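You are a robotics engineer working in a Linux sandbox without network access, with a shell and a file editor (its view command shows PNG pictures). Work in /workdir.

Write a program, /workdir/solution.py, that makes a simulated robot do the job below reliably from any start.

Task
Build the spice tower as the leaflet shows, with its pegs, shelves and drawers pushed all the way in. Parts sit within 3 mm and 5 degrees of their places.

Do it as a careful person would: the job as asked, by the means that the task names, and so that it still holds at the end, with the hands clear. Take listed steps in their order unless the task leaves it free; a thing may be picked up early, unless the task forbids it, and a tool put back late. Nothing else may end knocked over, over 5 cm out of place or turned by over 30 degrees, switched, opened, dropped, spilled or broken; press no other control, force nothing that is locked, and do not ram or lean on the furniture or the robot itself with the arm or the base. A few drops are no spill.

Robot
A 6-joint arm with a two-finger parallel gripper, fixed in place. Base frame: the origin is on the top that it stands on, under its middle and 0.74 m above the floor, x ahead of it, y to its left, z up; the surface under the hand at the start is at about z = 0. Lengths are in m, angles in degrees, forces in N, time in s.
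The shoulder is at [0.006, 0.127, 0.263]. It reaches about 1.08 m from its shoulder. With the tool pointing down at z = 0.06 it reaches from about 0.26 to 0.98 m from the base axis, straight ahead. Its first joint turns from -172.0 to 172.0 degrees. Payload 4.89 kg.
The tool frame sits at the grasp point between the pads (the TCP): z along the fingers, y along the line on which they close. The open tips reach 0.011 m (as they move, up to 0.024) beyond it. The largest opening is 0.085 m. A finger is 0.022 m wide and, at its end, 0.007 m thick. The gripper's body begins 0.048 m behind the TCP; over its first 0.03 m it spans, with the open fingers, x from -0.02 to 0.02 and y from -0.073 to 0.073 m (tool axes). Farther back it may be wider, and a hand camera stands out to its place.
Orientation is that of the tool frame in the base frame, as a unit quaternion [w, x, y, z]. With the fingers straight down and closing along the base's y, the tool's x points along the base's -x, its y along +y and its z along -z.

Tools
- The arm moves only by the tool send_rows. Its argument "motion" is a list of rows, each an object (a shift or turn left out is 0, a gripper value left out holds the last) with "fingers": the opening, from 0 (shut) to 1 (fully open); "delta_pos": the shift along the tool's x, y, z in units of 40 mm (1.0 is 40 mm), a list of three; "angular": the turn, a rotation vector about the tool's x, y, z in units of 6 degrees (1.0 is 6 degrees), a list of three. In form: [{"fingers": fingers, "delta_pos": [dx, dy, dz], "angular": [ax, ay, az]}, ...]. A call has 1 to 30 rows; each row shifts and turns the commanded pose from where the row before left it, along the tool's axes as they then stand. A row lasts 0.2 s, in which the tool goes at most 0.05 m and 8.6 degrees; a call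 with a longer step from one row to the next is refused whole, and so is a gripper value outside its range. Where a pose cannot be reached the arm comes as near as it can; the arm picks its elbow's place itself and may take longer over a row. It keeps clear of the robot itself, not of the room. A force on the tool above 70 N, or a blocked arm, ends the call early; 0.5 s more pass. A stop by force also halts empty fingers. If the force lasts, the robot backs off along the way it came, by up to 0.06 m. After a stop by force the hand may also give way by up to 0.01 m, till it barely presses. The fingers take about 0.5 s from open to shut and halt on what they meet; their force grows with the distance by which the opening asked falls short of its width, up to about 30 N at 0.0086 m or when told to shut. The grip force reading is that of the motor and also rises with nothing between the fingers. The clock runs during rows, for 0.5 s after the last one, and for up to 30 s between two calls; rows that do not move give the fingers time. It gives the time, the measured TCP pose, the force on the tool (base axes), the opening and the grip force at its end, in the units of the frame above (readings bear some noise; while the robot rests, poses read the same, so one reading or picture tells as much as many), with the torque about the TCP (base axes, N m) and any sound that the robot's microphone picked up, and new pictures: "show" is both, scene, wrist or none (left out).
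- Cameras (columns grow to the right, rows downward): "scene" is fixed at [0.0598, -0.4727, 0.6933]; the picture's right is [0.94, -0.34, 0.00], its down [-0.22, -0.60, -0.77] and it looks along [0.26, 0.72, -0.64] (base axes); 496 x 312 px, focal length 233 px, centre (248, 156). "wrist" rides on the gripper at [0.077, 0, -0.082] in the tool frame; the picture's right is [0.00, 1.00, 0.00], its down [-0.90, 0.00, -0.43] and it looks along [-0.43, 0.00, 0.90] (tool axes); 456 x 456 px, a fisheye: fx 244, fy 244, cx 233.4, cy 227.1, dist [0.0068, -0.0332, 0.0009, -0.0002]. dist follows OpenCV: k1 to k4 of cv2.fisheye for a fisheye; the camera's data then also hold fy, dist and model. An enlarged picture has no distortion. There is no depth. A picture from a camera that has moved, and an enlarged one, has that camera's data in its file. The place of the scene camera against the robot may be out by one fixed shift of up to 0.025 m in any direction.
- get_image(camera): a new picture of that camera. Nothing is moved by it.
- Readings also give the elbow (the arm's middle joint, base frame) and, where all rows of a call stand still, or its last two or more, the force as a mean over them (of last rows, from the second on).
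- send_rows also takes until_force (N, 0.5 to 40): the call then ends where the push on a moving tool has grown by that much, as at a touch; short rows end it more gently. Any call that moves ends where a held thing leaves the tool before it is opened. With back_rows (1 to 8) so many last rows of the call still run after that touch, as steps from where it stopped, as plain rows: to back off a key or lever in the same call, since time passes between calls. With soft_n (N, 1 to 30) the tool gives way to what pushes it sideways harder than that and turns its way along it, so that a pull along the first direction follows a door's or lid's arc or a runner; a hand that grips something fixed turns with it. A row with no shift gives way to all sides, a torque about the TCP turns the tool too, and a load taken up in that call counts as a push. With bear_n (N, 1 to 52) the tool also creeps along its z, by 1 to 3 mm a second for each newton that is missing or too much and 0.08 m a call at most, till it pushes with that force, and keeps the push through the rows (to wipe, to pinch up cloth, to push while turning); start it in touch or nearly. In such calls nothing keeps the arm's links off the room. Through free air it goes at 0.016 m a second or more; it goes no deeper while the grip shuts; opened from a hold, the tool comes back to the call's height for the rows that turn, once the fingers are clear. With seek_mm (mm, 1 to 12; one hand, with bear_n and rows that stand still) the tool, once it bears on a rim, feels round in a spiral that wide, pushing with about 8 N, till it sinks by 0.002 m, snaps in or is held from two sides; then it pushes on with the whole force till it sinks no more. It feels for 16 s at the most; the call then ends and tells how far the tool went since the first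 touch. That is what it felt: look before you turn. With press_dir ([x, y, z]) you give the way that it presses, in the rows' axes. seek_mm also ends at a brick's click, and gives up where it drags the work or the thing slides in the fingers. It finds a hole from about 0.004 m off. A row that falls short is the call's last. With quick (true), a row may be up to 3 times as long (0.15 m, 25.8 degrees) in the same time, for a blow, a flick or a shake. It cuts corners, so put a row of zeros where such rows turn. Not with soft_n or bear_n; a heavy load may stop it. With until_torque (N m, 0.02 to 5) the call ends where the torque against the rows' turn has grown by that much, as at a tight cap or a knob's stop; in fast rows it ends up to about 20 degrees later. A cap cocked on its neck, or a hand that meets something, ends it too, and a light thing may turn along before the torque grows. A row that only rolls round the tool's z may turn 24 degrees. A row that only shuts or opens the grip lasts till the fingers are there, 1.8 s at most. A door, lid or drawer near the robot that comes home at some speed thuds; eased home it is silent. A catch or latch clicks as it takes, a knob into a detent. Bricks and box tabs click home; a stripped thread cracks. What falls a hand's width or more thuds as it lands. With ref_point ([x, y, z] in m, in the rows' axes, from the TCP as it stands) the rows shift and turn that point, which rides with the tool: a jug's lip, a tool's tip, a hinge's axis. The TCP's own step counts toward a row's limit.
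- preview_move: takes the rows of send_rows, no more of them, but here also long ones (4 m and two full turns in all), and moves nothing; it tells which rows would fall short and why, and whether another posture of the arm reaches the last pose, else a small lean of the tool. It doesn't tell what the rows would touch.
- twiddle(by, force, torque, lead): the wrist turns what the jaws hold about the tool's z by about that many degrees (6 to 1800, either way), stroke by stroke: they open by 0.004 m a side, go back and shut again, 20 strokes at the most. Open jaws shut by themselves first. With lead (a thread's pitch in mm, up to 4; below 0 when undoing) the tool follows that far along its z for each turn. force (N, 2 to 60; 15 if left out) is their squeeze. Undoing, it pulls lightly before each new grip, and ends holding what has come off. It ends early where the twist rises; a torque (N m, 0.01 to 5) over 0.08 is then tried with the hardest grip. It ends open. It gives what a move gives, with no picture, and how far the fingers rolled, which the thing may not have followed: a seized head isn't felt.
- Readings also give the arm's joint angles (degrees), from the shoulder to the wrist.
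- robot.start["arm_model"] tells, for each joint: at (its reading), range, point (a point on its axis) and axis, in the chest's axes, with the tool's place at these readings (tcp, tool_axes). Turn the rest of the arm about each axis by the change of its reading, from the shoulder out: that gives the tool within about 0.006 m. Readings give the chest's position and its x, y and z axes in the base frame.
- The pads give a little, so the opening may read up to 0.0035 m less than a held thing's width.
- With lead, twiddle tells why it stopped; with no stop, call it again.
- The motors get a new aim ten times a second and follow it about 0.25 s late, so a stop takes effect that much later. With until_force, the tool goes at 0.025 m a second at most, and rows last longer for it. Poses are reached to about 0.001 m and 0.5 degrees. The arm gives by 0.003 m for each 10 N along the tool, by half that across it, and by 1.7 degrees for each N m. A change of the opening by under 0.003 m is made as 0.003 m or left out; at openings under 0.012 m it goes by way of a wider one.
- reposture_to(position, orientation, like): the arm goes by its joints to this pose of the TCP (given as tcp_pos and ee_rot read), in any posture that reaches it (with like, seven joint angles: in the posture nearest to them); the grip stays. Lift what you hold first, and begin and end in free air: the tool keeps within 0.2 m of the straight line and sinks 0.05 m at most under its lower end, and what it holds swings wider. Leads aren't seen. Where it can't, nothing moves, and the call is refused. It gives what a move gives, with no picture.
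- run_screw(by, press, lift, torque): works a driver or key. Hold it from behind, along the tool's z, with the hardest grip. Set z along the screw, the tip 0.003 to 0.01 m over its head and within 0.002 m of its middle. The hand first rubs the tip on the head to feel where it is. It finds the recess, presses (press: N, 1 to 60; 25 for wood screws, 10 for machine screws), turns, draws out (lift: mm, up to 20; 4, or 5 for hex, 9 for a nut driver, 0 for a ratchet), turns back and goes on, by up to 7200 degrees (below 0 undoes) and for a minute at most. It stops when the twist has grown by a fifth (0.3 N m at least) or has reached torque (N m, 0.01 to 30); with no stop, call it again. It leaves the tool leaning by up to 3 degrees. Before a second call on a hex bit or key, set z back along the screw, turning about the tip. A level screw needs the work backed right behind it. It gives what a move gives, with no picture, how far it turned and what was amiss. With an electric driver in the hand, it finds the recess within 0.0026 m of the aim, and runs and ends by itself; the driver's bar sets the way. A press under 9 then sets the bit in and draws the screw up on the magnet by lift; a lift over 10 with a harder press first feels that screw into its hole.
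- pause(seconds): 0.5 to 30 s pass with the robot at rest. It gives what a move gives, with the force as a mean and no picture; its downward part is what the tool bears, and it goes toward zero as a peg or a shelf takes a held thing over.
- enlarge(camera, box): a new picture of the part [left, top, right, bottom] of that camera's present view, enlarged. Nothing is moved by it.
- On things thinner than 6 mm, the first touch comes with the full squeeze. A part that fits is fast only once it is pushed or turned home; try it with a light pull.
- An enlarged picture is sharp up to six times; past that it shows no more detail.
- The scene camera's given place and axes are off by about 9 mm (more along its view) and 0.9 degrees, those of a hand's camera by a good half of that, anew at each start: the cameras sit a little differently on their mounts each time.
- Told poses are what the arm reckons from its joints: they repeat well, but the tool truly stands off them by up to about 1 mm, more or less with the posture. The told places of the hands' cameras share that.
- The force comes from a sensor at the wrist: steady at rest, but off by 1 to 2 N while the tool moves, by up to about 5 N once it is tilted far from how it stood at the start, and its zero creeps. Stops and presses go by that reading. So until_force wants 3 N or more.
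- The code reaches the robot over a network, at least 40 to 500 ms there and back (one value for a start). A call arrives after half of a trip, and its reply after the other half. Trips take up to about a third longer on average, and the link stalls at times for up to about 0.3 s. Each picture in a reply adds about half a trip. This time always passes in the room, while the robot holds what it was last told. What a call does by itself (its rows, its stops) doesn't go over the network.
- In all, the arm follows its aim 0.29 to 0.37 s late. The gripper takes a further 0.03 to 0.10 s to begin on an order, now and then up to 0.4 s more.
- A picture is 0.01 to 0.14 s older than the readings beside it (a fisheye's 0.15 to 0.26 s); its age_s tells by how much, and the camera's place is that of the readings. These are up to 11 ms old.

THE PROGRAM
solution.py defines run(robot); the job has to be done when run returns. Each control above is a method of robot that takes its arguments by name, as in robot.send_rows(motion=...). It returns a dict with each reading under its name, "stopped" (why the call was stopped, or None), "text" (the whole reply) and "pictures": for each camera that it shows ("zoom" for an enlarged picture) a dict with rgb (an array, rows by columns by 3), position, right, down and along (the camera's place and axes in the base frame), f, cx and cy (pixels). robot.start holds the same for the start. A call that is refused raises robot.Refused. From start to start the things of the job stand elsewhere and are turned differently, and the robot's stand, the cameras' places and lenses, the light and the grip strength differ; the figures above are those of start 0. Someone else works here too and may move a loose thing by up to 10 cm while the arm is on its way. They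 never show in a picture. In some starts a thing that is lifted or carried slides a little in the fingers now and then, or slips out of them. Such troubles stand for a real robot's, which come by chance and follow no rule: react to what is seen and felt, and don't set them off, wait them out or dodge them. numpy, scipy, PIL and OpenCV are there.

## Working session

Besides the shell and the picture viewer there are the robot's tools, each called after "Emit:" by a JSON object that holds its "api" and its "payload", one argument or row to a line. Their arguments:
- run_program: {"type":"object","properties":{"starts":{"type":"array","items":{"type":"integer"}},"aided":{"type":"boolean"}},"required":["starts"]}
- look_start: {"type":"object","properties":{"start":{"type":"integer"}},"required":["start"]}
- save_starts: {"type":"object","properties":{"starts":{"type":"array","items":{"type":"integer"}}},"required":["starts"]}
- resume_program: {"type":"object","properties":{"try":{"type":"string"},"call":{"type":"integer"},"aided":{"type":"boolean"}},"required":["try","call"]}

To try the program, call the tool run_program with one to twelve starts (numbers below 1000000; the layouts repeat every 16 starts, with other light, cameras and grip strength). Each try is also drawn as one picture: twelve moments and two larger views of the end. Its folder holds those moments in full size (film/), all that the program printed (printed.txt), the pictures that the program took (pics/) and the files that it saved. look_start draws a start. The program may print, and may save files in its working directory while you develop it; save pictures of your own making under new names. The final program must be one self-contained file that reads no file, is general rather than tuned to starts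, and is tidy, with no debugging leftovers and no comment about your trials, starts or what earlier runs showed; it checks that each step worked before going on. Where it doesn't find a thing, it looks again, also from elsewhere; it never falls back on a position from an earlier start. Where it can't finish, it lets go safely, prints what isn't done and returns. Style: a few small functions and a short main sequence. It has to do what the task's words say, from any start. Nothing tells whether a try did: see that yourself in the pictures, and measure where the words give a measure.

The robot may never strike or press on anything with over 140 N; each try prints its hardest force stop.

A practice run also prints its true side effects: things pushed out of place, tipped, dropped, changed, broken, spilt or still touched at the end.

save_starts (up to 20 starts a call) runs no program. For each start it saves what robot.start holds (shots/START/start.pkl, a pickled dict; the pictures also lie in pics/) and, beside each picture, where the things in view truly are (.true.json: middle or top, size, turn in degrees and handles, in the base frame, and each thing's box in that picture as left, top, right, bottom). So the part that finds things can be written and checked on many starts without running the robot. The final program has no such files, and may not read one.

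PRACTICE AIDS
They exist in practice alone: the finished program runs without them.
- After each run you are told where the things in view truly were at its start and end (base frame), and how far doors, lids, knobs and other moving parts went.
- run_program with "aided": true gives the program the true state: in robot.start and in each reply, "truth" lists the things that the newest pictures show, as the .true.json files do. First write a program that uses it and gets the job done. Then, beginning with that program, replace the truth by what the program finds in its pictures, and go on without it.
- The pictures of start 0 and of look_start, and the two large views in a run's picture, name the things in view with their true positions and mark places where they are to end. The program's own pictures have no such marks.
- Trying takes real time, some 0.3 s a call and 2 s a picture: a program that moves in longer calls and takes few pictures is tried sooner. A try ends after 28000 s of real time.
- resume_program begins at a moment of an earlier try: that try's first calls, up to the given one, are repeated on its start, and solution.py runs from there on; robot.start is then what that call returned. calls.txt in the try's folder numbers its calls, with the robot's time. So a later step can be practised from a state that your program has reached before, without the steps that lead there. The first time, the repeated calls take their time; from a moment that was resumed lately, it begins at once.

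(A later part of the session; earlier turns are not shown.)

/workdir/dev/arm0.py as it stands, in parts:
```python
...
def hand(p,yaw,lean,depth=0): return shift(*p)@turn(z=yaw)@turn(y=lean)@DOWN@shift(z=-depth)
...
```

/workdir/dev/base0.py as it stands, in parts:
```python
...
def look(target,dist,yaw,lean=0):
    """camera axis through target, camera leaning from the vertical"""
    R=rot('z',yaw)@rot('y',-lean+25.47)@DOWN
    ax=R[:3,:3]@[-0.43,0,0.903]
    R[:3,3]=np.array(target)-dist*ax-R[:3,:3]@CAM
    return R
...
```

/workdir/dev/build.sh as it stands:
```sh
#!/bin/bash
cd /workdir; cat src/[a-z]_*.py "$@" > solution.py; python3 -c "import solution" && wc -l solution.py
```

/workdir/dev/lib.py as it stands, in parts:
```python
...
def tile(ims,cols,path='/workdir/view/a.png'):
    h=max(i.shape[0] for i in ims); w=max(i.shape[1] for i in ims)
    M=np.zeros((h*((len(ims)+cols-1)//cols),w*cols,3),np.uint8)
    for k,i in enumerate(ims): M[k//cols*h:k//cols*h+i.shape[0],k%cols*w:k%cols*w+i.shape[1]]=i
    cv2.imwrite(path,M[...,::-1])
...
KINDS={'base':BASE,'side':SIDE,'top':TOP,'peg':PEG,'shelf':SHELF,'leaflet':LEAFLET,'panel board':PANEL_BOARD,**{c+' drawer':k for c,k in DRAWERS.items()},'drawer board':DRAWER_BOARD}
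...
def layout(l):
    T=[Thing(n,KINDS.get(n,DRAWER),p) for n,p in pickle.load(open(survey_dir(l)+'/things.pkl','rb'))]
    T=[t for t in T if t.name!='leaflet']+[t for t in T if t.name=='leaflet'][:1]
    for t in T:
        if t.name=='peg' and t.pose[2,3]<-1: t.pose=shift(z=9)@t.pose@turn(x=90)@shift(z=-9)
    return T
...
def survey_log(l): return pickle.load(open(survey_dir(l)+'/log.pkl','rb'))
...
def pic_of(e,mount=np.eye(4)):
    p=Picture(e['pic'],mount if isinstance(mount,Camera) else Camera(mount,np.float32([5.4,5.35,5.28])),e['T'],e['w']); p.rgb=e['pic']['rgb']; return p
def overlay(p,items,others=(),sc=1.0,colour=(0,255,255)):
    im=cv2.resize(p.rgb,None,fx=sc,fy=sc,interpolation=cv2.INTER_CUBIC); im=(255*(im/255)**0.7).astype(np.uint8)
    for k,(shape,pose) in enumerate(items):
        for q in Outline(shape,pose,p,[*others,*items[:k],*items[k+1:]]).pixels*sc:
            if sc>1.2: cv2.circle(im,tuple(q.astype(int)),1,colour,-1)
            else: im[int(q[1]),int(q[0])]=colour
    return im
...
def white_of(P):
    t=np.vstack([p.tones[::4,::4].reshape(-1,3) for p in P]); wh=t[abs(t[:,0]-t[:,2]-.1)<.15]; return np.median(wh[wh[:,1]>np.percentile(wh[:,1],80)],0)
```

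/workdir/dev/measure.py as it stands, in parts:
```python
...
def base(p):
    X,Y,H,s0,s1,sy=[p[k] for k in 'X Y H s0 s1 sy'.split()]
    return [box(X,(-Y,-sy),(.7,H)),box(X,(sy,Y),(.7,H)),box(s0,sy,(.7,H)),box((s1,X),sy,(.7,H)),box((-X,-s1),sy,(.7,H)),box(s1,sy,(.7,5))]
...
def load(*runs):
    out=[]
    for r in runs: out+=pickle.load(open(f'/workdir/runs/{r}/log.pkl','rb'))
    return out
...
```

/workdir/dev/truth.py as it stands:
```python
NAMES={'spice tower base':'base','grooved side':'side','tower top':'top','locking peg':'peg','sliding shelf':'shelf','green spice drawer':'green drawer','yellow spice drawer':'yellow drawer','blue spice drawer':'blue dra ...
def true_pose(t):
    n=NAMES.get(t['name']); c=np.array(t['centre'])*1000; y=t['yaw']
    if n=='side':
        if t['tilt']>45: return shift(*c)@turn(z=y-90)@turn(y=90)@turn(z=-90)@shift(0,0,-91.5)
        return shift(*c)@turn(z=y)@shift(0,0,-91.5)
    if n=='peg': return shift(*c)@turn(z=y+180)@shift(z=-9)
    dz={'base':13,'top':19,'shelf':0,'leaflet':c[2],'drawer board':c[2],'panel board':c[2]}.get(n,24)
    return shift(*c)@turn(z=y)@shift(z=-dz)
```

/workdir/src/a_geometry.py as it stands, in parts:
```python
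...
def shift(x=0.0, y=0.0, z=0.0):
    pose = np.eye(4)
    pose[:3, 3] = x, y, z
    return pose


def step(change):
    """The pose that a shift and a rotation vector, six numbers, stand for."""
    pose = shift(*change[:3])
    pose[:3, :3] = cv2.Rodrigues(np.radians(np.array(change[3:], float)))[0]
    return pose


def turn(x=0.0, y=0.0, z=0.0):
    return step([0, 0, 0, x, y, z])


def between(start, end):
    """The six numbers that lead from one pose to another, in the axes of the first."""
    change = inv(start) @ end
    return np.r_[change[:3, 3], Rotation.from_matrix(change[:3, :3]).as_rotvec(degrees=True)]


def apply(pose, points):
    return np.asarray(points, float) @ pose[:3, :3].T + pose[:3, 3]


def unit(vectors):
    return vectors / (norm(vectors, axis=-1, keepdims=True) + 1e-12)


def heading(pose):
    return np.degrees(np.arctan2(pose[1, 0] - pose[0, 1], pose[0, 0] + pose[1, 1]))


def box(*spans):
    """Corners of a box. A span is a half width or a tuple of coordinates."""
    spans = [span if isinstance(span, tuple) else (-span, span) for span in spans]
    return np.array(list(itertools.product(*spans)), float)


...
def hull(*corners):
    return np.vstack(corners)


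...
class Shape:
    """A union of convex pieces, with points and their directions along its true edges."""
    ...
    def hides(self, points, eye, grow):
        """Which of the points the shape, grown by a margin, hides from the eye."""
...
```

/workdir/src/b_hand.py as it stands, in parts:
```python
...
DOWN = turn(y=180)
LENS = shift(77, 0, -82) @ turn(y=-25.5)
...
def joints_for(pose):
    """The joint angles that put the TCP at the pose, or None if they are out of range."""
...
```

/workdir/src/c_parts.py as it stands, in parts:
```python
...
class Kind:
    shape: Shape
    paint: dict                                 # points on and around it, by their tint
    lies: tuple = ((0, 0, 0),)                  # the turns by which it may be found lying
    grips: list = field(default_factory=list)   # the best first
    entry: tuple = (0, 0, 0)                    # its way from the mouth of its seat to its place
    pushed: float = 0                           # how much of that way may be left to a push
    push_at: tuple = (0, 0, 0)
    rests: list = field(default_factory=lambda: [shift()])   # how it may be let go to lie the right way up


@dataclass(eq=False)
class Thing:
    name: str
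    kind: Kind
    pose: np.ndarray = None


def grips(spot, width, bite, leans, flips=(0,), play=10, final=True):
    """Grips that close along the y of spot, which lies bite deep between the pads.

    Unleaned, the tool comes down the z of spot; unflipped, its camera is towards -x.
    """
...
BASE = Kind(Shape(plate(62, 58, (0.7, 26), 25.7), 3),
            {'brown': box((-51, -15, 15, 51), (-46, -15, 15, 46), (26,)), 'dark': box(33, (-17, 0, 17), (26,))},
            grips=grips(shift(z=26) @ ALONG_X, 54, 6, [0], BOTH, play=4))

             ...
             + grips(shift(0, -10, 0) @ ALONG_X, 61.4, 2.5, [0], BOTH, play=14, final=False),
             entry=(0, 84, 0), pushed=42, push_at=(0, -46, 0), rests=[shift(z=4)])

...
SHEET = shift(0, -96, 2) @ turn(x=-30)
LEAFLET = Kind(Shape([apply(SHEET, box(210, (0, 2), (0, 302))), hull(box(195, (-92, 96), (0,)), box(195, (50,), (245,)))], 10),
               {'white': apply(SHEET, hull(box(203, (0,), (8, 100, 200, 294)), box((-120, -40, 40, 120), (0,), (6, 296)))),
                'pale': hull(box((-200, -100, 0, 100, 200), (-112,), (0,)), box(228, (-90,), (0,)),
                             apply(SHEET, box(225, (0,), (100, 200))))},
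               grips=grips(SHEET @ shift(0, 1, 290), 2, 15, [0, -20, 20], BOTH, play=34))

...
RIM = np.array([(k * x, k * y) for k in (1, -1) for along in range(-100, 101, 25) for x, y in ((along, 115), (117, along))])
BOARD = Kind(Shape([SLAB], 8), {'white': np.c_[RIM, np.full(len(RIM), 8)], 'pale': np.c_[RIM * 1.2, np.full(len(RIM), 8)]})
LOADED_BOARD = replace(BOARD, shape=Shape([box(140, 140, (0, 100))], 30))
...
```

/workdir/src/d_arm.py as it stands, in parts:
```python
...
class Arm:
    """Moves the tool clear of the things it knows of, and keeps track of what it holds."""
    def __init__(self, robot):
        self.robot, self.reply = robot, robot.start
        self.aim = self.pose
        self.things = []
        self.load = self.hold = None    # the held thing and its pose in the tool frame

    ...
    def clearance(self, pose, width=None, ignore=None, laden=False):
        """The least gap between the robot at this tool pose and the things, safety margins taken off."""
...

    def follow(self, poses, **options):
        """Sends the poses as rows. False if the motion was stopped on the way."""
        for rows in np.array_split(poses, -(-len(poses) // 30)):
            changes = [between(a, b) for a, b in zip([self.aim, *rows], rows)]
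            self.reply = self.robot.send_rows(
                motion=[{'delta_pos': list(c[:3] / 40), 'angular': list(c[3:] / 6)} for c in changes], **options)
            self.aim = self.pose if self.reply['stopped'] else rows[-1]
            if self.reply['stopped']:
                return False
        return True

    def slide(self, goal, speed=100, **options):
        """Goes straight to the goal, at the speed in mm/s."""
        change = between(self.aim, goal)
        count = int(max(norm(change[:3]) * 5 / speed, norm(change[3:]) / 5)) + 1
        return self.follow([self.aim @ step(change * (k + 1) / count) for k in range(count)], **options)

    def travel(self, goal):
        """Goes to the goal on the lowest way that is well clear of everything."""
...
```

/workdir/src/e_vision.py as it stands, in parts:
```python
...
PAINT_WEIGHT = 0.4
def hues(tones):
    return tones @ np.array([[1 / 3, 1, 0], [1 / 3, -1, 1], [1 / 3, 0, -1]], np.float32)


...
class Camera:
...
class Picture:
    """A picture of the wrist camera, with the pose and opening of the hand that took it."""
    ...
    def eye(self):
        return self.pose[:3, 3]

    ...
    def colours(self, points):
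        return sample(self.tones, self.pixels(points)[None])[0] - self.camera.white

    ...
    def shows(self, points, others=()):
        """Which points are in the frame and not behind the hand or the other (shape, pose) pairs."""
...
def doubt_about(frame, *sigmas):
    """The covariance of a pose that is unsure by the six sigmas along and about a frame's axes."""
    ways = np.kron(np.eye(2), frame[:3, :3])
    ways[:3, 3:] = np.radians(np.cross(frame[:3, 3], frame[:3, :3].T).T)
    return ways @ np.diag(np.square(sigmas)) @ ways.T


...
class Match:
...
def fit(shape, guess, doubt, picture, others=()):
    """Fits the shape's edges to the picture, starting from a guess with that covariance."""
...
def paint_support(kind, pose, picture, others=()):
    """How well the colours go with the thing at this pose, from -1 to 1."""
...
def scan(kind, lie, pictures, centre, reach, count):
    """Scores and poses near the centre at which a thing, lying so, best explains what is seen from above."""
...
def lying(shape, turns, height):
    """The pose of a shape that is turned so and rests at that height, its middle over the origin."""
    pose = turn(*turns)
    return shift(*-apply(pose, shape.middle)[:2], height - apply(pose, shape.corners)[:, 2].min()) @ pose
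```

View /workdir/view/a.png

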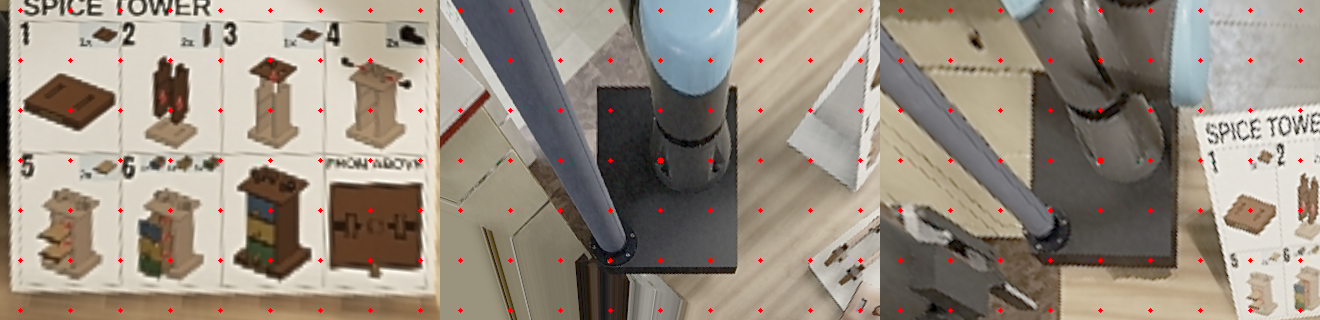

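```bash
cd /workdir; python3 - <<'E'
p='/workdir/src/c_parts.py'; s=open(p).read()
s=s.replace("""                             apply(SHEET, box(225, (0,), (100, 200))))},""","""                             apply(SHEET, box(225, (0,), (100, 200)))),
                'brown': apply(SHEET, hull(box((130, 178), (0,), (42, 98)), box((-150,), (0,), (195,))))},""")
s=s.replace("""PLAN = ""","""STAND = Kind(Shape([box((-135, 155), (-220, 155), (0, 100)), box((-135, -65), (-210, -140), (100, 1200))], 100), {})

PLAN = """)
s=s.replace("""    pose: np.ndarray = None

""","""    pose: np.ndarray = None

    @property
    def middle(self):
        return apply(self.pose, self.kind.shape.middle)

""",1)
open(p,'w').write(s)
p='/workdir/src/d_arm.py'; s=open(p).read()
s=s.replace("        self.things = []\n","        self.things = [Thing('stand', STAND, shift())]\n")
a=s.index("    def follow("); b=s.index("    def slide(")
s=s[:a]+'''    def follow(self, poses, rest=2, **options):
        """Sends the poses as rows and rests for some more. False if the motion was stopped on the way."""
        poses = [*poses, *[poses[-1]] * rest]
        for rows in np.array_split(poses, -(-len(poses) // 30)):
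            changes = [between(a, b).round(4) for a, b in zip([self.aim, *rows], rows)]
            self.reply = self.robot.send_rows(
                motion=[{'delta_pos': list(c[:3] / 40), 'angular': list(c[3:] / 6)} for c in changes], **options)
            self.aim = self.pose if self.reply['stopped'] else rows[-1]
            if self.reply['stopped']:
                return False
        return True

'''+s[b:]
open(p,'w').write(s)
p='/workdir/src/e_vision.py'; s=open(p).read()
s+='''

def scenery(things, *but):
    """The (shape, pose) pairs of the things that may stand in the way of a look."""
    return [(thing.kind.shape, thing.pose) for thing in things if thing.pose is not None and thing not in but
            and thing.kind.paint is not BOARD.paint]


def rate(kind, guess, doubt, pictures, others):
    """Fits a thing to one picture after the other. Gives how well they bear it out, and its pose."""
    match, ratings, shares = Match(guess, doubt), [], []
    for picture in pictures:
        near = doubt_about(inv(match.pose) @ picture.pose, 0.7, 0.7, 0.7, 0.15, 0.15, 0.15)
        match = fit(kind.shape, match.pose, match.doubt + near, picture, others)
        ratings.append(match.support + PAINT_WEIGHT * paint_support(kind, match.pose, picture, others))
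        shares.append(match.seen)
    return np.dot(ratings, shares) / (sum(shares) + 0.03), match.pose


def recognise(kind, pictures, centre, reach, things):
    """Ratings and poses, the best first, of what looks like this kind and is none of the known things."""
    shape, small = kind.shape, kind.shape.radius < 150
    others = scenery(things)
    rivals = others if small else [(thing.kind.shape, thing.pose) for thing in things if thing.pose is not None]
    guesses = [guess for turns in kind.lies for height in kind.heights
               for guess in scan(kind, lying(shape, turns, height), pictures, centre, reach, 12)
               if not any(encloses(*rival, apply(guess[1], shape.middle)) for rival in rivals)]
    guesses.sort(key=lambda guess: -guess[0])
    sigmas = (4, 4, 5, 5, 5, 4) if small else (6, 6, 1, 0.2, 0.2, 3)
    matches = [rate(kind, pose, doubt_about(inv(pose) @ shift(*apply(pose, shape.middle)), *sigmas), pictures, others)
               for score, pose in guesses[:8] if score > 0.6 * guesses[0][0]]
    return sorted(matches, key=lambda match: -match[0])


def encloses(shape, pose, point):
    local = apply(inv(pose), point)
    return ((local > shape.low - 2) & (local < shape.high + 2)).all()


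def calibrate(camera, pictures, base):
    """Finds the camera's mount from pictures of the base on the table. Gives the base's pose."""
    mount_sigmas, base_sigmas = np.array([4, 4, 9, 0.4, 0.4, 0.4]), np.array([8, 8, 1.5, 0.1, 0.1, 3])
    for share in (1, 0.25):
        views = []
        for picture in pictures:
            doubt = doubt_about(inv(base) @ picture.pose, *share * mount_sigmas) + doubt_about(shift(), *share * base_sigmas)
            match = fit(BASE.shape, base, doubt, picture)
            weight = np.linalg.cholesky(inv(match.doubt + doubt_about(shift(), 0.4, 0.4, 0.4, 0.15, 0.15, 0.15))).T
            views.append((picture.told, inv(picture.pose) @ match.pose, weight))
        flat = shift(*base[:2, 3]) @ turn(z=heading(base))

        def misfits(x):
            return np.concatenate([weight @ between(told @ step(x[:6]) @ seen, flat @ step(x[6:])) for told, seen, weight in views]
                                  + [x / np.r_[mount_sigmas, base_sigmas]])

        result = least_squares(misfits, np.zeros(12), loss='soft_l1')
        camera.mount, base = step(result.x[:6]), flat @ step(result.x[6:])
    return base, abs(result.fun).max()
'''
open(p,'w').write(s)
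p='/workdir/src/c_parts.py'; s=open(p).read()
s=s.replace("""can be found lying""","").replace("""to lie the right way up
""","""to lie the right way up
    heights: tuple = (4,)                       # about where it may be found resting
""")
s=s.replace("rests=[shift(z=4)])","rests=[shift(z=4)], heights=(4, 20))")
s=s.replace("BOTH, play=4))","BOTH, play=4), heights=(2,))").replace("BOTH, play=34))","BOTH, play=34), heights=(0,))").replace("np.full(len(RIM), 8)]})","np.full(len(RIM), 8)]},\n             heights=(0,))")
open(p,'w').write(s)
E
cat > src/f_eyes.py <<'E'
# ---------------------------------------------------------------- looking

class Eyes:
    """Takes the wrist camera to things, finds them and measures them."""

    def __init__(self, arm):
        self.arm, self.camera = arm, Camera(shift(), 0)
        self.first = Picture(arm.reply['pictures']['wrist'], self.camera, arm.pose, arm.width)

    def picture(self, points=None):
        """The whole view, or the part of it that has these points, enlarged."""
        arm, size = self.arm, len(self.first.tones)
        if points is None:
            data = arm.robot.get_image(camera='wrist')['pictures']['wrist']
        else:
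            pixels = self.first.pixels(apply(self.first.hand[1] @ inv(arm.pose), points)).clip(0, size)
            half = np.clip(np.ptp(pixels, axis=0).max() / 2 + 4, size / 12, 150)
            middle = ((pixels.min(0) + pixels.max(0)) / 2).clip(half, size - half)
            data = arm.robot.enlarge(camera='wrist', box=[int(v) for v in np.r_[middle - half, middle + half]])['pictures']['zoom']
        return Picture(data, self.camera, arm.pose, arm.width)

    def go_to_see(self, target, distance, slants, earlier=(), yaws=range(0, 360, 20), but=None):
        """Takes the camera to the nearest free place with a new view of the target. False if there is none."""
        arm, now = self.arm, joints_for(self.arm.aim)
        options = []
        for (rank, slant), yaw in itertools.product(enumerate(slants), yaws):
            lens = shift(*target) @ turn(z=yaw) @ turn(y=-slant) @ DOWN @ shift(z=-distance) @ turn(y=-12)
            joints = joints_for(lens @ inv(LENS))
            fresh = all(unit(lens[:3, 3] - target) @ unit(picture.eye - target) < 0.86 for picture in earlier)
            if joints is not None and fresh:
                options.append((abs(joints - (joints if now is None else now)).max() + 70 * rank, lens))
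        for _, lens in sorted(options, key=lambda option: option[0]):
            hidden = any(shape.hides(apply(inv(pose), [target]), apply(inv(pose), lens[:3, 3]), 3)[0]
                         for shape, pose in scenery(arm.things, arm.load, but) if not encloses(shape, pose, target))
            if not hidden and arm.clearance(lens @ inv(LENS), laden=True) > 15:
                arm.travel(lens @ inv(LENS))
                return True
        return False

    def views(self, target, radius, distance, count=2, slants=(25, 12, 40, 55), but=None):
        """Pictures of all within the radius of the target, from different sides."""
        pictures = []
        while len(pictures) < count and any(self.go_to_see(target, distance + more, slants, pictures, but=but) for more in (0, 80, 160)):
            across = np.array([self.arm.pose[:3, 1], np.cross(self.arm.pose[:3, 1], unit(target - apply(self.arm.pose, LENS[:3, 3])))])
            pictures.append(self.picture(target + radius * np.vstack([across, -across])))
        return pictures
E
cat > dev/x_log.py <<'E'


import pickle
np.set_printoptions(precision=1,suppress=True,linewidth=170)
LOG=[]; TAG=['']
class Spy:
    "records pictures (and truth, when aided)"
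    def __init__(s,robot): s.r=robot; s.start=robot.start; s.Refused=robot.Refused; s.last=robot.start; s.truth=robot.start.get('truth'); s.arm=None
    def __getattr__(s,n):
        def call(**k):
            r=getattr(s.r,n)(**k)
            if 'tcp_pos' in r: s.last=r
            if n in('get_image','enlarge'):
                s.truth=r.get('truth'); a=s.arm
                LOG.append(dict(tag=TAG[0],pic=list(r['pictures'].values())[0],T=a.pose,w=a.width,truth=s.truth,load=a.load and a.load.name,hold=a.hold,things=[(t.name,t.pose) for t in a.things],time=s.last['time']))
            return r
        return call
E
cat > dev/x_survey.py <<'E'
def run(robot):
    robot=Spy(robot); arm=robot.arm=Arm(robot); eyes=Eyes(arm); cam=eyes.camera
    try:
        arm.slide(shift(z=450-arm.aim[2,3])@arm.aim,200)
        TAG[0]='sweep'; P=[]
        az=np.degrees(np.arctan2(arm.aim[1,3],arm.aim[0,3]))
        for a in (15,-15,-45)[::1 if az>-15 else -1]:
            arm.travel(turn(z=a)@shift(620,0,470)@DOWN); P.append(eyes.picture())
        t=np.vstack([p.tones[::4,::4].reshape(-1,3) for p in P]); wh=t[abs(t[:,0]-t[:,2]-.1)<.15]; cam.white=np.median(wh[wh[:,1]>np.percentile(wh[:,1],80)],0)
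        r,pose=recognise(BASE,P,(450,-100),750,arm.things)[0]; base=Thing('base',BASE,pose); arm.things.append(base)
        a=max(np.degrees(np.arctan2(pose[1,3],pose[0,3])),-52); TAG[0]='over'; Q=[]
        for roll in (-105,0,105):
            arm.travel(turn(z=a)@shift(min(norm(pose[:2,3]),680),0,470)@turn(z=roll)@DOWN); Q.append(eyes.picture())
        out=[r]
        for n,k in (('leaflet',LEAFLET),('board',BOARD),('board',BOARD)):
            r,pose=recognise(k,Q,base.middle,520,arm.things)[0]; out.append(r); arm.things.append(Thing(n,k,pose))
        print(np.round(out,2).tolist())
        for t in arm.things[-2:]: t.kind=LOADED_BOARD
        TAG[0]='base'; B=eyes.views(base.middle,100,250,4,(35,22,48),but=base)
        base.pose,mis=calibrate(cam,B,base.pose); print(len(B),mis,between(shift(),cam.mount))
        TAG[0]='leaflet'; t=arm.things[2]; eyes.views(t.middle,280,450,2,but=t)
        for t in arm.things[-2:]:
            TAG[0]='board'; eyes.views(t.middle*[1,1,0],270,400,2,(12,25,40),but=t)
        print(arm.reply['time'])
    except Exception as e:
        import traceback; traceback.print_exc(limit=-2); print(repr(e))
    pickle.dump(LOG,open('log.pkl','wb')); pickle.dump(cam.mount,open('mount.pkl','wb'))
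E
mv src/h_job.py dev/h_job_old.py; dev/build.sh dev/x_log.py dev/x_survey.py
```

```text
910 solution.py
```

Emit:
{"api": "run_program", "payload": {
  "starts": [32,33,37,39,41,43,44,46],
  "aided": true
}}

```text
start 32: the program ran to its end; ended at 79 s after 33 calls; force stops 0; side effects: none; picture: runs/014_start32/film.png
truly, at the start (base frame, m): spice tower base middle [0.617, 0.032, 0.013], turned -81.0 degrees; grooved side middle [0.437, -0.114, 0.051], turned 128.0 degrees; locking peg middle [0.616, -0.11, 0.007], turned -63.0 degrees; sliding shelf middle [0.754, 0.189, 0.024], turned 44.0 degrees; grooved side middle [0.469, -0.155, 0.051], turned 128.0 degrees; locking peg middle [0.546, -0.176, 0.017], turned -171.0 degrees; sliding shelf middle [0.834, 0.265, 0.024], turned 44.0 degrees; tower top middle [0.465, -0.281, 0.027], turned -28.0 degrees; green spice drawer middle [0.888, 0.128, 0.032], turned 44.0 degrees; yellow spice drawer middle [0.962, 0.284, 0.029], turned -72.0 degrees; blue spice drawer middle [0.824, 0.068, 0.032], turned 44.0 degrees; spice tower leaflet middle [0.478, 0.22, 0.133], turned 54.0 degrees; tower panel board middle [0.494, -0.187, 0.012], turned 38.0 degrees
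truly, at the end (base frame, m): spice tower base middle [0.617, 0.032, 0.013], turned -81.0 degrees; grooved side middle [0.437, -0.114, 0.051], turned 128.0 degrees; locking peg middle [0.616, -0.11, 0.007], turned -63.0 degrees; sliding shelf middle [0.754, 0.189, 0.024], turned 44.0 degrees; grooved side middle [0.469, -0.155, 0.051], turned 128.0 degrees; locking peg middle [0.546, -0.176, 0.017], turned -171.0 degrees; sliding shelf middle [0.834, 0.265, 0.024], turned 44.0 degrees; tower top middle [0.465, -0.281, 0.027], turned -28.0 degrees; green spice drawer middle [0.888, 0.128, 0.032], turned 44.0 degrees; yellow spice drawer middle [0.962, 0.284, 0.029], turned -72.0 degrees; blue spice drawer middle [0.824, 0.068, 0.032], turned 44.0 degrees; tower drawer board middle [0.844, 0.174, 0.01], turned 44.0 degrees; spice tower leaflet middle [0.478, 0.22, 0.133], turned 54.0 degrees
[0.63, 0.7, 0.48, 0.45]
4 2.0780627645242755 [ -0.4   8.3 -10.3   0.3  -0.1  -0.1]
78.8

start 33: the program ran to its end; ended at 82 s after 33 calls; force stops 0; side effects: none; picture: runs/014_start33/film.png
truly, at the start (base frame, m): spice tower base middle [0.386, -0.52, 0.013], turned -76.0 degrees; grooved side middle [0.338, -0.748, 0.051], turned -177.0 degrees; locking peg middle [0.469, -0.704, 0.017], turned -40.0 degrees; sliding shelf middle [0.357, -0.312, 0.024], turned 92.0 degrees; grooved side middle [0.39, -0.744, 0.051], turned -177.0 degrees; locking peg middle [0.487, -0.637, 0.017], turned 93.0 degrees; sliding shelf middle [0.354, -0.202, 0.024], turned 92.0 degrees; tower top middle [0.53, -0.832, 0.027], turned -31.0 degrees; green spice drawer middle [0.491, -0.252, 0.032], turned 92.0 degrees; yellow spice drawer middle [0.494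, -0.1, 0.028], turned 98.0 degrees; blue spice drawer middle [0.494, -0.34, 0.032], turned 92.0 degrees; tower drawer board middle [0.428, -0.254, 0.01], turned 92.0 degrees
truly, at the end (base frame, m): spice tower base middle [0.386, -0.52, 0.013], turned -76.0 degrees; grooved side middle [0.338, -0.748, 0.051], turned -177.0 degrees; locking peg middle [0.469, -0.704, 0.017], turned -40.0 degrees; sliding shelf middle [0.357, -0.312, 0.024], turned 92.0 degrees; grooved side middle [0.39, -0.744, 0.051], turned -177.0 degrees; locking peg middle [0.487, -0.637, 0.017], turned 93.0 degrees; sliding shelf middle [0.354, -0.202, 0.024], turned 92.0 degrees; tower top middle [0.53, -0.832, 0.027], turned -31.0 degrees; green spice drawer middle [0.491, -0.252, 0.032], turned 92.0 degrees; yellow spice drawer middle [0.494, -0.1, 0.028], turned 98.0 degrees; blue spice drawer middle [0.494, -0.34, 0.032], turned 92.0 degrees; spice tower leaflet middle [0.131, -0.569, 0.133], turned 100.0 degrees; tower panel board middle [0.43, -0.742, 0.012], turned 93.0 degrees
[0.57, 0.56, 0.52, 0.51]
4 1.2192260518795672 [ 4.2 -0.2  5.9 -0.   0.2  0. ]
81.2

start 37: the program ran to its end; ended at 83 s after 33 calls; force stops 0; side effects: none; picture: runs/014_start37/film.png
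truly, at the start (base frame, m): spice tower base middle [0.415, -0.339, 0.013], turned -5.0 degrees; grooved side middle [0.144, -0.324, 0.051], turned 96.0 degrees; locking peg middle [0.213, -0.413, 0.017], turned -101.0 degrees; sliding shelf middle [0.597, -0.336, 0.024], turned -1.0 degrees; grooved side middle [0.149, -0.376, 0.051], turned 96.0 degrees; locking peg middle [0.207, -0.508, 0.017], turned -83.0 degrees; sliding shelf middle [0.707, -0.338, 0.024], turned -1.0 degrees; tower top middle [0.111, -0.481, 0.027], turned 6.0 degrees; green spice drawer middle [0.648, -0.473, 0.032], turned -1.0 degrees; yellow spice drawer middle [0.777, -0.505, 0.031], turned -25.0 degrees; blue spice drawer middle [0.56, -0.471, 0.032], turned -1.0 degrees; spice tower leaflet middle [0.404, -0.126, 0.133], turned 2.0 degrees; tower drawer board middle [0.65, -0.41, 0.01], turned -1.0 degrees
truly, at the end (base frame, m): spice tower base middle [0.415, -0.339, 0.013], turned -5.0 degrees; grooved side middle [0.144, -0.324, 0.051], turned 96.0 degrees; locking peg middle [0.213, -0.413, 0.017], turned -101.0 degrees; sliding shelf middle [0.597, -0.336, 0.024], turned -1.0 degrees; grooved side middle [0.149, -0.376, 0.051], turned 96.0 degrees; locking peg middle [0.207, -0.508, 0.017], turned -83.0 degrees; sliding shelf middle [0.707, -0.338, 0.024], turned -1.0 degrees; tower top middle [0.111, -0.481, 0.027], turned 6.0 degrees; green spice drawer middle [0.648, -0.473, 0.032], turned -1.0 degrees; yellow spice drawer middle [0.777, -0.505, 0.031], turned -25.0 degrees; blue spice drawer middle [0.56, -0.471, 0.032], turned -1.0 degrees; spice tower leaflet middle [0.404, -0.126, 0.133], turned 2.0 degrees; tower drawer board middle [0.65, -0.41, 0.01], turned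 -1.0 degrees
[0.66, 0.72, 0.66, 0.41]
4 1.8006549557685216 [-1.9  3.9 -1.2 -0.2 -0.1  0. ]
82.5

start 39: the program ran to its end; ended at 73 s after 33 calls; force stops 0; side effects: none; picture: runs/014_start39/film.png
truly, at the start (base frame, m): spice tower base middle [0.449, -0.404, 0.013], turned 167.0 degrees; grooved side middle [0.205, -0.374, 0.051], turned 86.0 degrees; locking peg middle [0.249, -0.488, 0.017], turned 16.0 degrees; sliding shelf middle [0.678, -0.382, 0.024], turned -8.0 degrees; grooved side middle [0.201, -0.426, 0.051], turned 86.0 degrees; locking peg middle [0.23, -0.568, 0.017], turned 77.0 degrees; sliding shelf middle [0.787, -0.398, 0.024], turned -8.0 degrees; tower top middle [0.136, -0.548, 0.027], turned 172.0 degrees; green spice drawer middle [0.713, -0.524, 0.032], turned -8.0 degrees; yellow spice drawer middle [0.801, -0.589, 0.032], turned 157.0 degrees; blue spice drawer middle [0.626, -0.512, 0.032], turned -8.0 degrees; tower panel board middle [0.199, -0.466, 0.012], turned -4.0 degrees; water bottle middle [-0.26, -0.45, 0.167], turned -180.0 degrees
truly, at the end (base frame, m): spice tower base middle [0.449, -0.404, 0.013], turned 167.0 degrees; grooved side middle [0.205, -0.374, 0.051], turned 86.0 degrees; locking peg middle [0.249, -0.488, 0.017], turned 16.0 degrees; sliding shelf middle [0.678, -0.382, 0.024], turned -8.0 degrees; grooved side middle [0.201, -0.426, 0.051], turned 86.0 degrees; locking peg middle [0.23, -0.568, 0.017], turned 77.0 degrees; sliding shelf middle [0.787, -0.398, 0.024], turned -8.0 degrees; tower top middle [0.136, -0.548, 0.027], turned 172.0 degrees; green spice drawer middle [0.713, -0.524, 0.032], turned -8.0 degrees; yellow spice drawer middle [0.801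, -0.589, 0.032], turned 157.0 degrees; blue spice drawer middle [0.626, -0.512, 0.032], turned -8.0 degrees; spice tower leaflet middle [0.464, -0.184, 0.133], turned -8.0 degrees; tower panel board middle [0.199, -0.466, 0.012], turned -4.0 degrees; tower drawer board middle [0.722, -0.462, 0.01], turned -8.0 degrees
[0.4, 0.26, 0.24, -0.15]
4 1.5738718969065324 [ -4.    3.5 -14.2   0.   -0.3  -0.2]
72.4

start 41: the program ran to its end; ended at 82 s after 33 calls; force stops 0; side effects: none; picture: runs/014_start41/film.png
truly, at the start (base frame, m): spice tower base middle [0.386, -0.461, 0.013], turned 81.0 degrees; grooved side middle [0.388, -0.69, 0.051], turned 180.0 degrees; locking peg middle [0.509, -0.535, 0.007], turned -54.0 degrees; sliding shelf middle [0.384, -0.26, 0.024], turned 92.0 degrees; grooved side middle [0.44, -0.69, 0.051], turned 180.0 degrees; locking peg middle [0.515, -0.626, 0.017], turned -128.0 degrees; sliding shelf middle [0.38, -0.15, 0.024], turned 92.0 degrees; tower top middle [0.54, -0.74, 0.027], turned 90.0 degrees; green spice drawer middle [0.518, -0.2, 0.032], turned 92.0 degrees; yellow spice drawer middle [0.499, -0.017, 0.024], turned -88.0 degrees; blue spice drawer middle [0.521, -0.288, 0.032], turned 92.0 degrees; tower drawer board middle [0.455, -0.203, 0.01], turned 92.0 degrees
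truly, at the end (base frame, m): spice tower base middle [0.386, -0.461, 0.013], turned 81.0 degrees; grooved side middle [0.388, -0.69, 0.051], turned 180.0 degrees; locking peg middle [0.509, -0.535, 0.007], turned -54.0 degrees; sliding shelf middle [0.384, -0.26, 0.024], turned 92.0 degrees; grooved side middle [0.44, -0.69, 0.051], turned 180.0 degrees; locking peg middle [0.515, -0.626, 0.017], turned -128.0 degrees; sliding shelf middle [0.38, -0.15, 0.024], turned 92.0 degrees; tower top middle [0.54, -0.74, 0.027], turned 90.0 degrees; green spice drawer middle [0.518, -0.2, 0.032], turned 92.0 degrees; yellow spice drawer middle [0.499, -0.017, 0.024], turned -88.0 degrees; blue spice drawer middle [0.521, -0.288, 0.032], turned 92.0 degrees; tower drawer board middle [0.455, -0.203, 0.01], turned 92.0 degrees
[0.61, 0.76, 0.65, 0.54]
4 5.488768741626002 [-3.9  5.1  2.5  1.   0.1  0.2]
81.5

start 43: the program ran to its end; ended at 74 s after 33 calls; force stops 0; side effects: none; picture: runs/014_start43/film.png
truly, at the start (base frame, m): spice tower base middle [0.374, -0.437, 0.013], turned -158.0 degrees; grooved side middle [0.103, -0.327, 0.051], turned 89.0 degrees; locking peg middle [0.214, -0.461, 0.017], turned -62.0 degrees; sliding shelf middle [0.587, -0.307, 0.024], turned -10.0 degrees; grooved side middle [0.103, -0.379, 0.051], turned 89.0 degrees; locking peg middle [0.143, -0.454, 0.017], turned -31.0 degrees; sliding shelf middle [0.695, -0.327, 0.024], turned -10.0 degrees; tower top middle [0.028, -0.49, 0.027], turned 32.0 degrees; green spice drawer middle [0.617, -0.451, 0.032], turned -10.0 degrees; yellow spice drawer middle [0.753, -0.483, 0.03], turned 96.0 degrees; blue spice drawer middle [0.53, -0.435,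 0.032], turned -10.0 degrees; tower drawer board middle [0.628, -0.389, 0.01], turned -10.0 degrees; spice tower leaflet middle [0.383, -0.125, 0.133], turned 2.0 degrees
truly, at the end (base frame, m): spice tower base middle [0.374, -0.437, 0.013], turned -158.0 degrees; grooved side middle [0.103, -0.327, 0.051], turned 89.0 degrees; locking peg middle [0.214, -0.461, 0.017], turned -62.0 degrees; sliding shelf middle [0.587, -0.307, 0.024], turned -10.0 degrees; grooved side middle [0.103, -0.379, 0.051], turned 89.0 degrees; locking peg middle [0.143, -0.454, 0.017], turned -31.0 degrees; tower top middle [0.028, -0.49, 0.027], turned 32.0 degrees; green spice drawer middle [0.617, -0.451, 0.032], turned -10.0 degrees; yellow spice drawer middle [0.753, -0.483, 0.03], turned 96.0 degrees; blue spice drawer middle [0.53, -0.435, 0.032], turned -10.0 degrees; tower panel board middle [0.102, -0.419, 0.012], turned -1.0 degrees; spice tower leaflet middle [0.383, -0.125, 0.133], turned 2.0 degrees
[0.57, 0.68, 0.52, 0.44]
4 1.0828677407856637 [ 0.9 -2.7 -2.2  0.3 -0.1 -0.1]
73.4

start 44: the program ran to its end; ended at 62 s after 27 calls; force stops 0; side effects: none; picture: runs/014_start44/film.png
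truly, at the start (base frame, m): spice tower base middle [0.352, -0.356, 0.013], turned 44.0 degrees; grooved side middle [0.101, -0.335, 0.051], turned 92.0 degrees; locking peg middle [0.209, -0.446, 0.017], turned 87.0 degrees; sliding shelf middle [0.562, -0.319, 0.024], turned -7.0 degrees; grooved side middle [0.103, -0.387, 0.051], turned 92.0 degrees; locking peg middle [0.126, -0.511, 0.017], turned 116.0 degrees; sliding shelf middle [0.672, -0.331, 0.024], turned -7.0 degrees; tower top middle [0.032, -0.496, 0.027], turned -101.0 degrees; green spice drawer middle [0.601, -0.46, 0.032], turned -7.0 degrees; yellow spice drawer middle [0.765, -0.446, 0.028], turned -31.0 degrees; blue spice drawer middle [0.514, -0.45, 0.032], turned -7.0 degrees
truly, at the end (base frame, m): spice tower base middle [0.352, -0.356, 0.013], turned 44.0 degrees; grooved side middle [0.101, -0.335, 0.051], turned 92.0 degrees; locking peg middle [0.209, -0.446, 0.017], turned 87.0 degrees; sliding shelf middle [0.562, -0.319, 0.024], turned -7.0 degrees; grooved side middle [0.103, -0.387, 0.051], turned 92.0 degrees; locking peg middle [0.126, -0.511, 0.017], turned 116.0 degrees; sliding shelf middle [0.672, -0.331, 0.024], turned -7.0 degrees; tower top middle [0.032, -0.496, 0.027], turned -101.0 degrees; green spice drawer middle [0.601, -0.46, 0.032], turned -7.0 degrees; yellow spice drawer middle [0.765, -0.446, 0.028], turned -31.0 degrees; blue spice drawer middle [0.514, -0.45, 0.032], turned -7.0 degrees; spice tower leaflet middle [0.391, -0.125, 0.133], turned -5.0 degrees
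[0.64, 0.66, 0.59, 0.45]
2 0.4680659709021968 [ 0.   1.9  1.5 -0.   0.1  0.2]
61.9

start 46: the program ran to its end; ended at 81 s after 33 calls; force stops 0; side effects: none; picture: runs/014_start46/film.png
truly, at the start (base frame, m): spice tower base middle [0.421, -0.412, 0.013], turned 63.0 degrees; grooved side middle [0.16, -0.388, 0.051], turned 90.0 degrees; locking peg middle [0.295, -0.57, 0.009], turned 79.0 degrees; sliding shelf middle [0.633, -0.377, 0.024], turned -6.0 degrees; grooved side middle [0.16, -0.44, 0.051], turned 90.0 degrees; locking peg middle [0.237, -0.565, 0.017], turned 0.0 degrees; sliding shelf middle [0.742, -0.389, 0.024], turned -6.0 degrees; tower top middle [0.064, -0.55, 0.027], turned 85.0 degrees; green spice drawer middle [0.673, -0.519, 0.032], turned -6.0 degrees; yellow spice drawer middle [0.785, -0.536, 0.032], turned -97.0 degrees; blue spice drawer middle [0.585, -0.509, 0.032], turned -6.0 degrees; spice tower leaflet middle [0.424, -0.182, 0.133], turned -6.0 degrees
truly, at the end (base frame, m): spice tower base middle [0.421, -0.412, 0.013], turned 63.0 degrees; grooved side middle [0.16, -0.388, 0.051], turned 90.0 degrees; locking peg middle [0.295, -0.57, 0.009], turned 79.0 degrees; sliding shelf middle [0.633, -0.377, 0.024], turned -6.0 degrees; grooved side middle [0.16, -0.44, 0.051], turned 90.0 degrees; locking peg middle [0.237, -0.565, 0.017], turned 0.0 degrees; sliding shelf middle [0.742, -0.389, 0.024], turned -6.0 degrees; tower top middle [0.064, -0.55, 0.027], turned 85.0 degrees; green spice drawer middle [0.673, -0.519, 0.032], turned -6.0 degrees; yellow spice drawer middle [0.785, -0.536, 0.032], turned -97.0 degrees; blue spice drawer middle [0.585, -0.509, 0.032],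 turned -6.0 degrees; tower drawer board middle [0.68, -0.456, 0.01], turned -6.0 degrees; spice tower leaflet middle [0.424, -0.182, 0.133], turned -6.0 degrees
[0.52, 0.74, 0.53, 0.51]
4 1.5113543605209105 [-3.2  1.3 -3.7 -0.4 -0.4 -0.3]
80.0
```

```bash
cd /workdir
cat > dev/v9.py <<'E'
exec(open('/workdir/dev/lib.py').read())
def load(s,run='014'):
    L=pickle.load(open(f'runs/{run}_start{s}/log.pkl','rb')); cam=Camera(np.eye(4),0); P={}
    for e in L: P.setdefault(e['tag'],[]).append(pic_of(e,cam))
    cam.white=white_of(P['sweep']); return L,P,cam
if __name__=='__main__':
    ims=[]
    for s in (39,41,44):
        L,P,cam=load(s); T=[(KINDS.get(n,BOARD).shape,p) for n,p in L[-1]['things'][1:]]
        if s==39:
            print([(round(r,2),p[:3,3].round()) for r,p in recognise(BASE,P['sweep'],(450,-100),750,[])])
            ims+=[overlay(p,T) for p in P['sweep'][1:]+P['over'][:2]]
        else:
            cam.mount=pickle.load(open(f'runs/014_start{s}/mount.pkl','rb')); ims+=[overlay(p,T[:1]) for p in (P['base']+P['over'])[:4]]
    tile([cv2.resize(i,None,fx=.75,fy=.75,interpolation=cv2.INTER_AREA) for i in ims],4)
E
python3 dev/v9.py
```

```text
[(np.float64(0.4), array([ 446., -396.,  -14.])), (np.float64(0.4), array([ 446., -396.,  -14.]))]
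```

View /workdir/view/a.png

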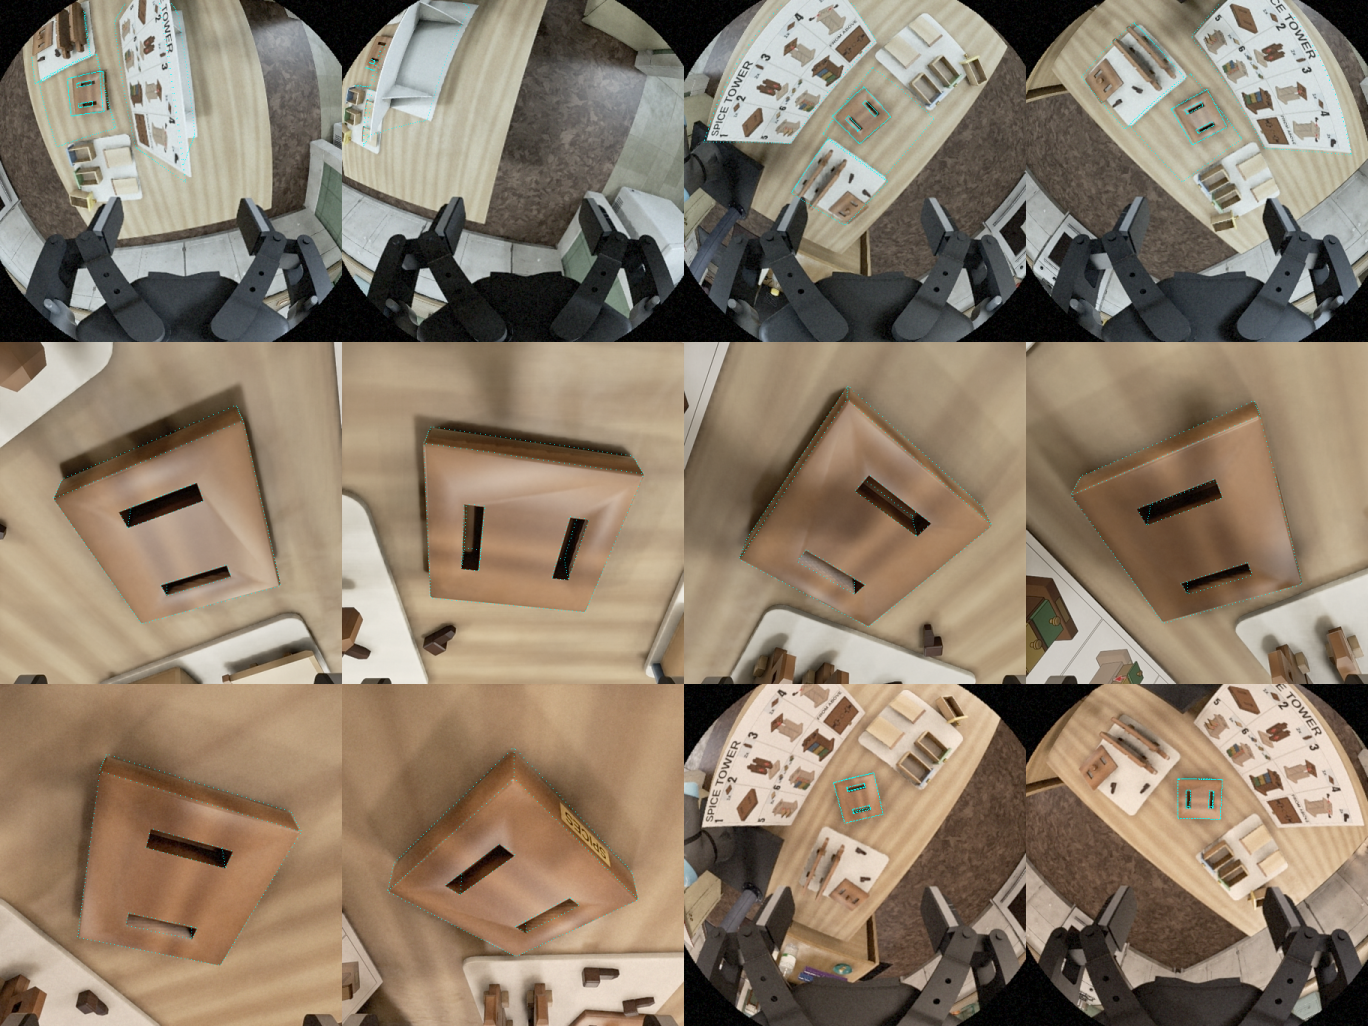

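```bash
cd /workdir; cat > dev/v3.py <<'E'
exec(open('/workdir/dev/v9.py').read().split('if __name__')[0])
ls=lambda *a:tuple(np.linspace(*a))
sets=[(l,l,[pic_of(e,Camera(np.eye(4),0)) for e in survey_log(l)[1:3]]) for l in range(16)]+[(s,s%16,load(s)[1]['over']) for s in (32,33,37,39,41,43,44,46)]
A=[]
for s,l,P in sets:
    T=layout(l); g={t.name:t for t in T}; row=[]
    for p in P: p.camera.white=0
    for b in ('panel board','drawer board'):
        for pts in (box(ls(50,105,6),ls(-30,10,4),(8,)),box(ls(-100,100,18),(-150,-140,145,160),(0,))):
            v=[]
            for p in P:
                w=apply(g[b].pose,pts); ok=p.shows(w,scenery(T)); v.append(hues(p.colours(w))[ok])
            v=np.vstack(v); row.append(np.median(v,0) if len(v) else np.full(3,np.nan))
    A.append(row)
A=np.array(A); W=A[:,[0,2]].reshape(-1,3); Tb=A[:,[1,3]].reshape(-1,3)
for n,X in (('white',W),('table',Tb),('diff',Tb-W)):
    X=X[~np.isnan(X).any(1)]; Y=np.c_[X[:,0],X[:,1]+X[:,2],X[:,1]-X[:,2]]; print(n,'L,a+b,a-b mean',Y.mean(0),'sd',Y.std(0),'min',Y.min(0),'max',Y.max(0),'slope',np.polyfit(Y[:,1],Y[:,2],1))
E
python3 dev/v3.py
```

```text
white L,a+b,a-b mean [ 5.43  0.09 -0.03] sd [0.07 0.05 0.01] min [ 5.26 -0.04 -0.05] max [5.58 0.2  0.01] slope [ 0.18 -0.04]
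table L,a+b,a-b mean [ 5.09  0.37 -0.08] sd [0.11 0.07 0.02] min [ 4.78  0.18 -0.12] max [ 5.32  0.51 -0.03] slope [ 0.17 -0.14]
diff L,a+b,a-b mean [-0.34  0.28 -0.06] sd [0.08 0.03 0.01] min [-0.49  0.21 -0.08] max [-0.19  0.35 -0.03] slope [ 0.05 -0.07]
```

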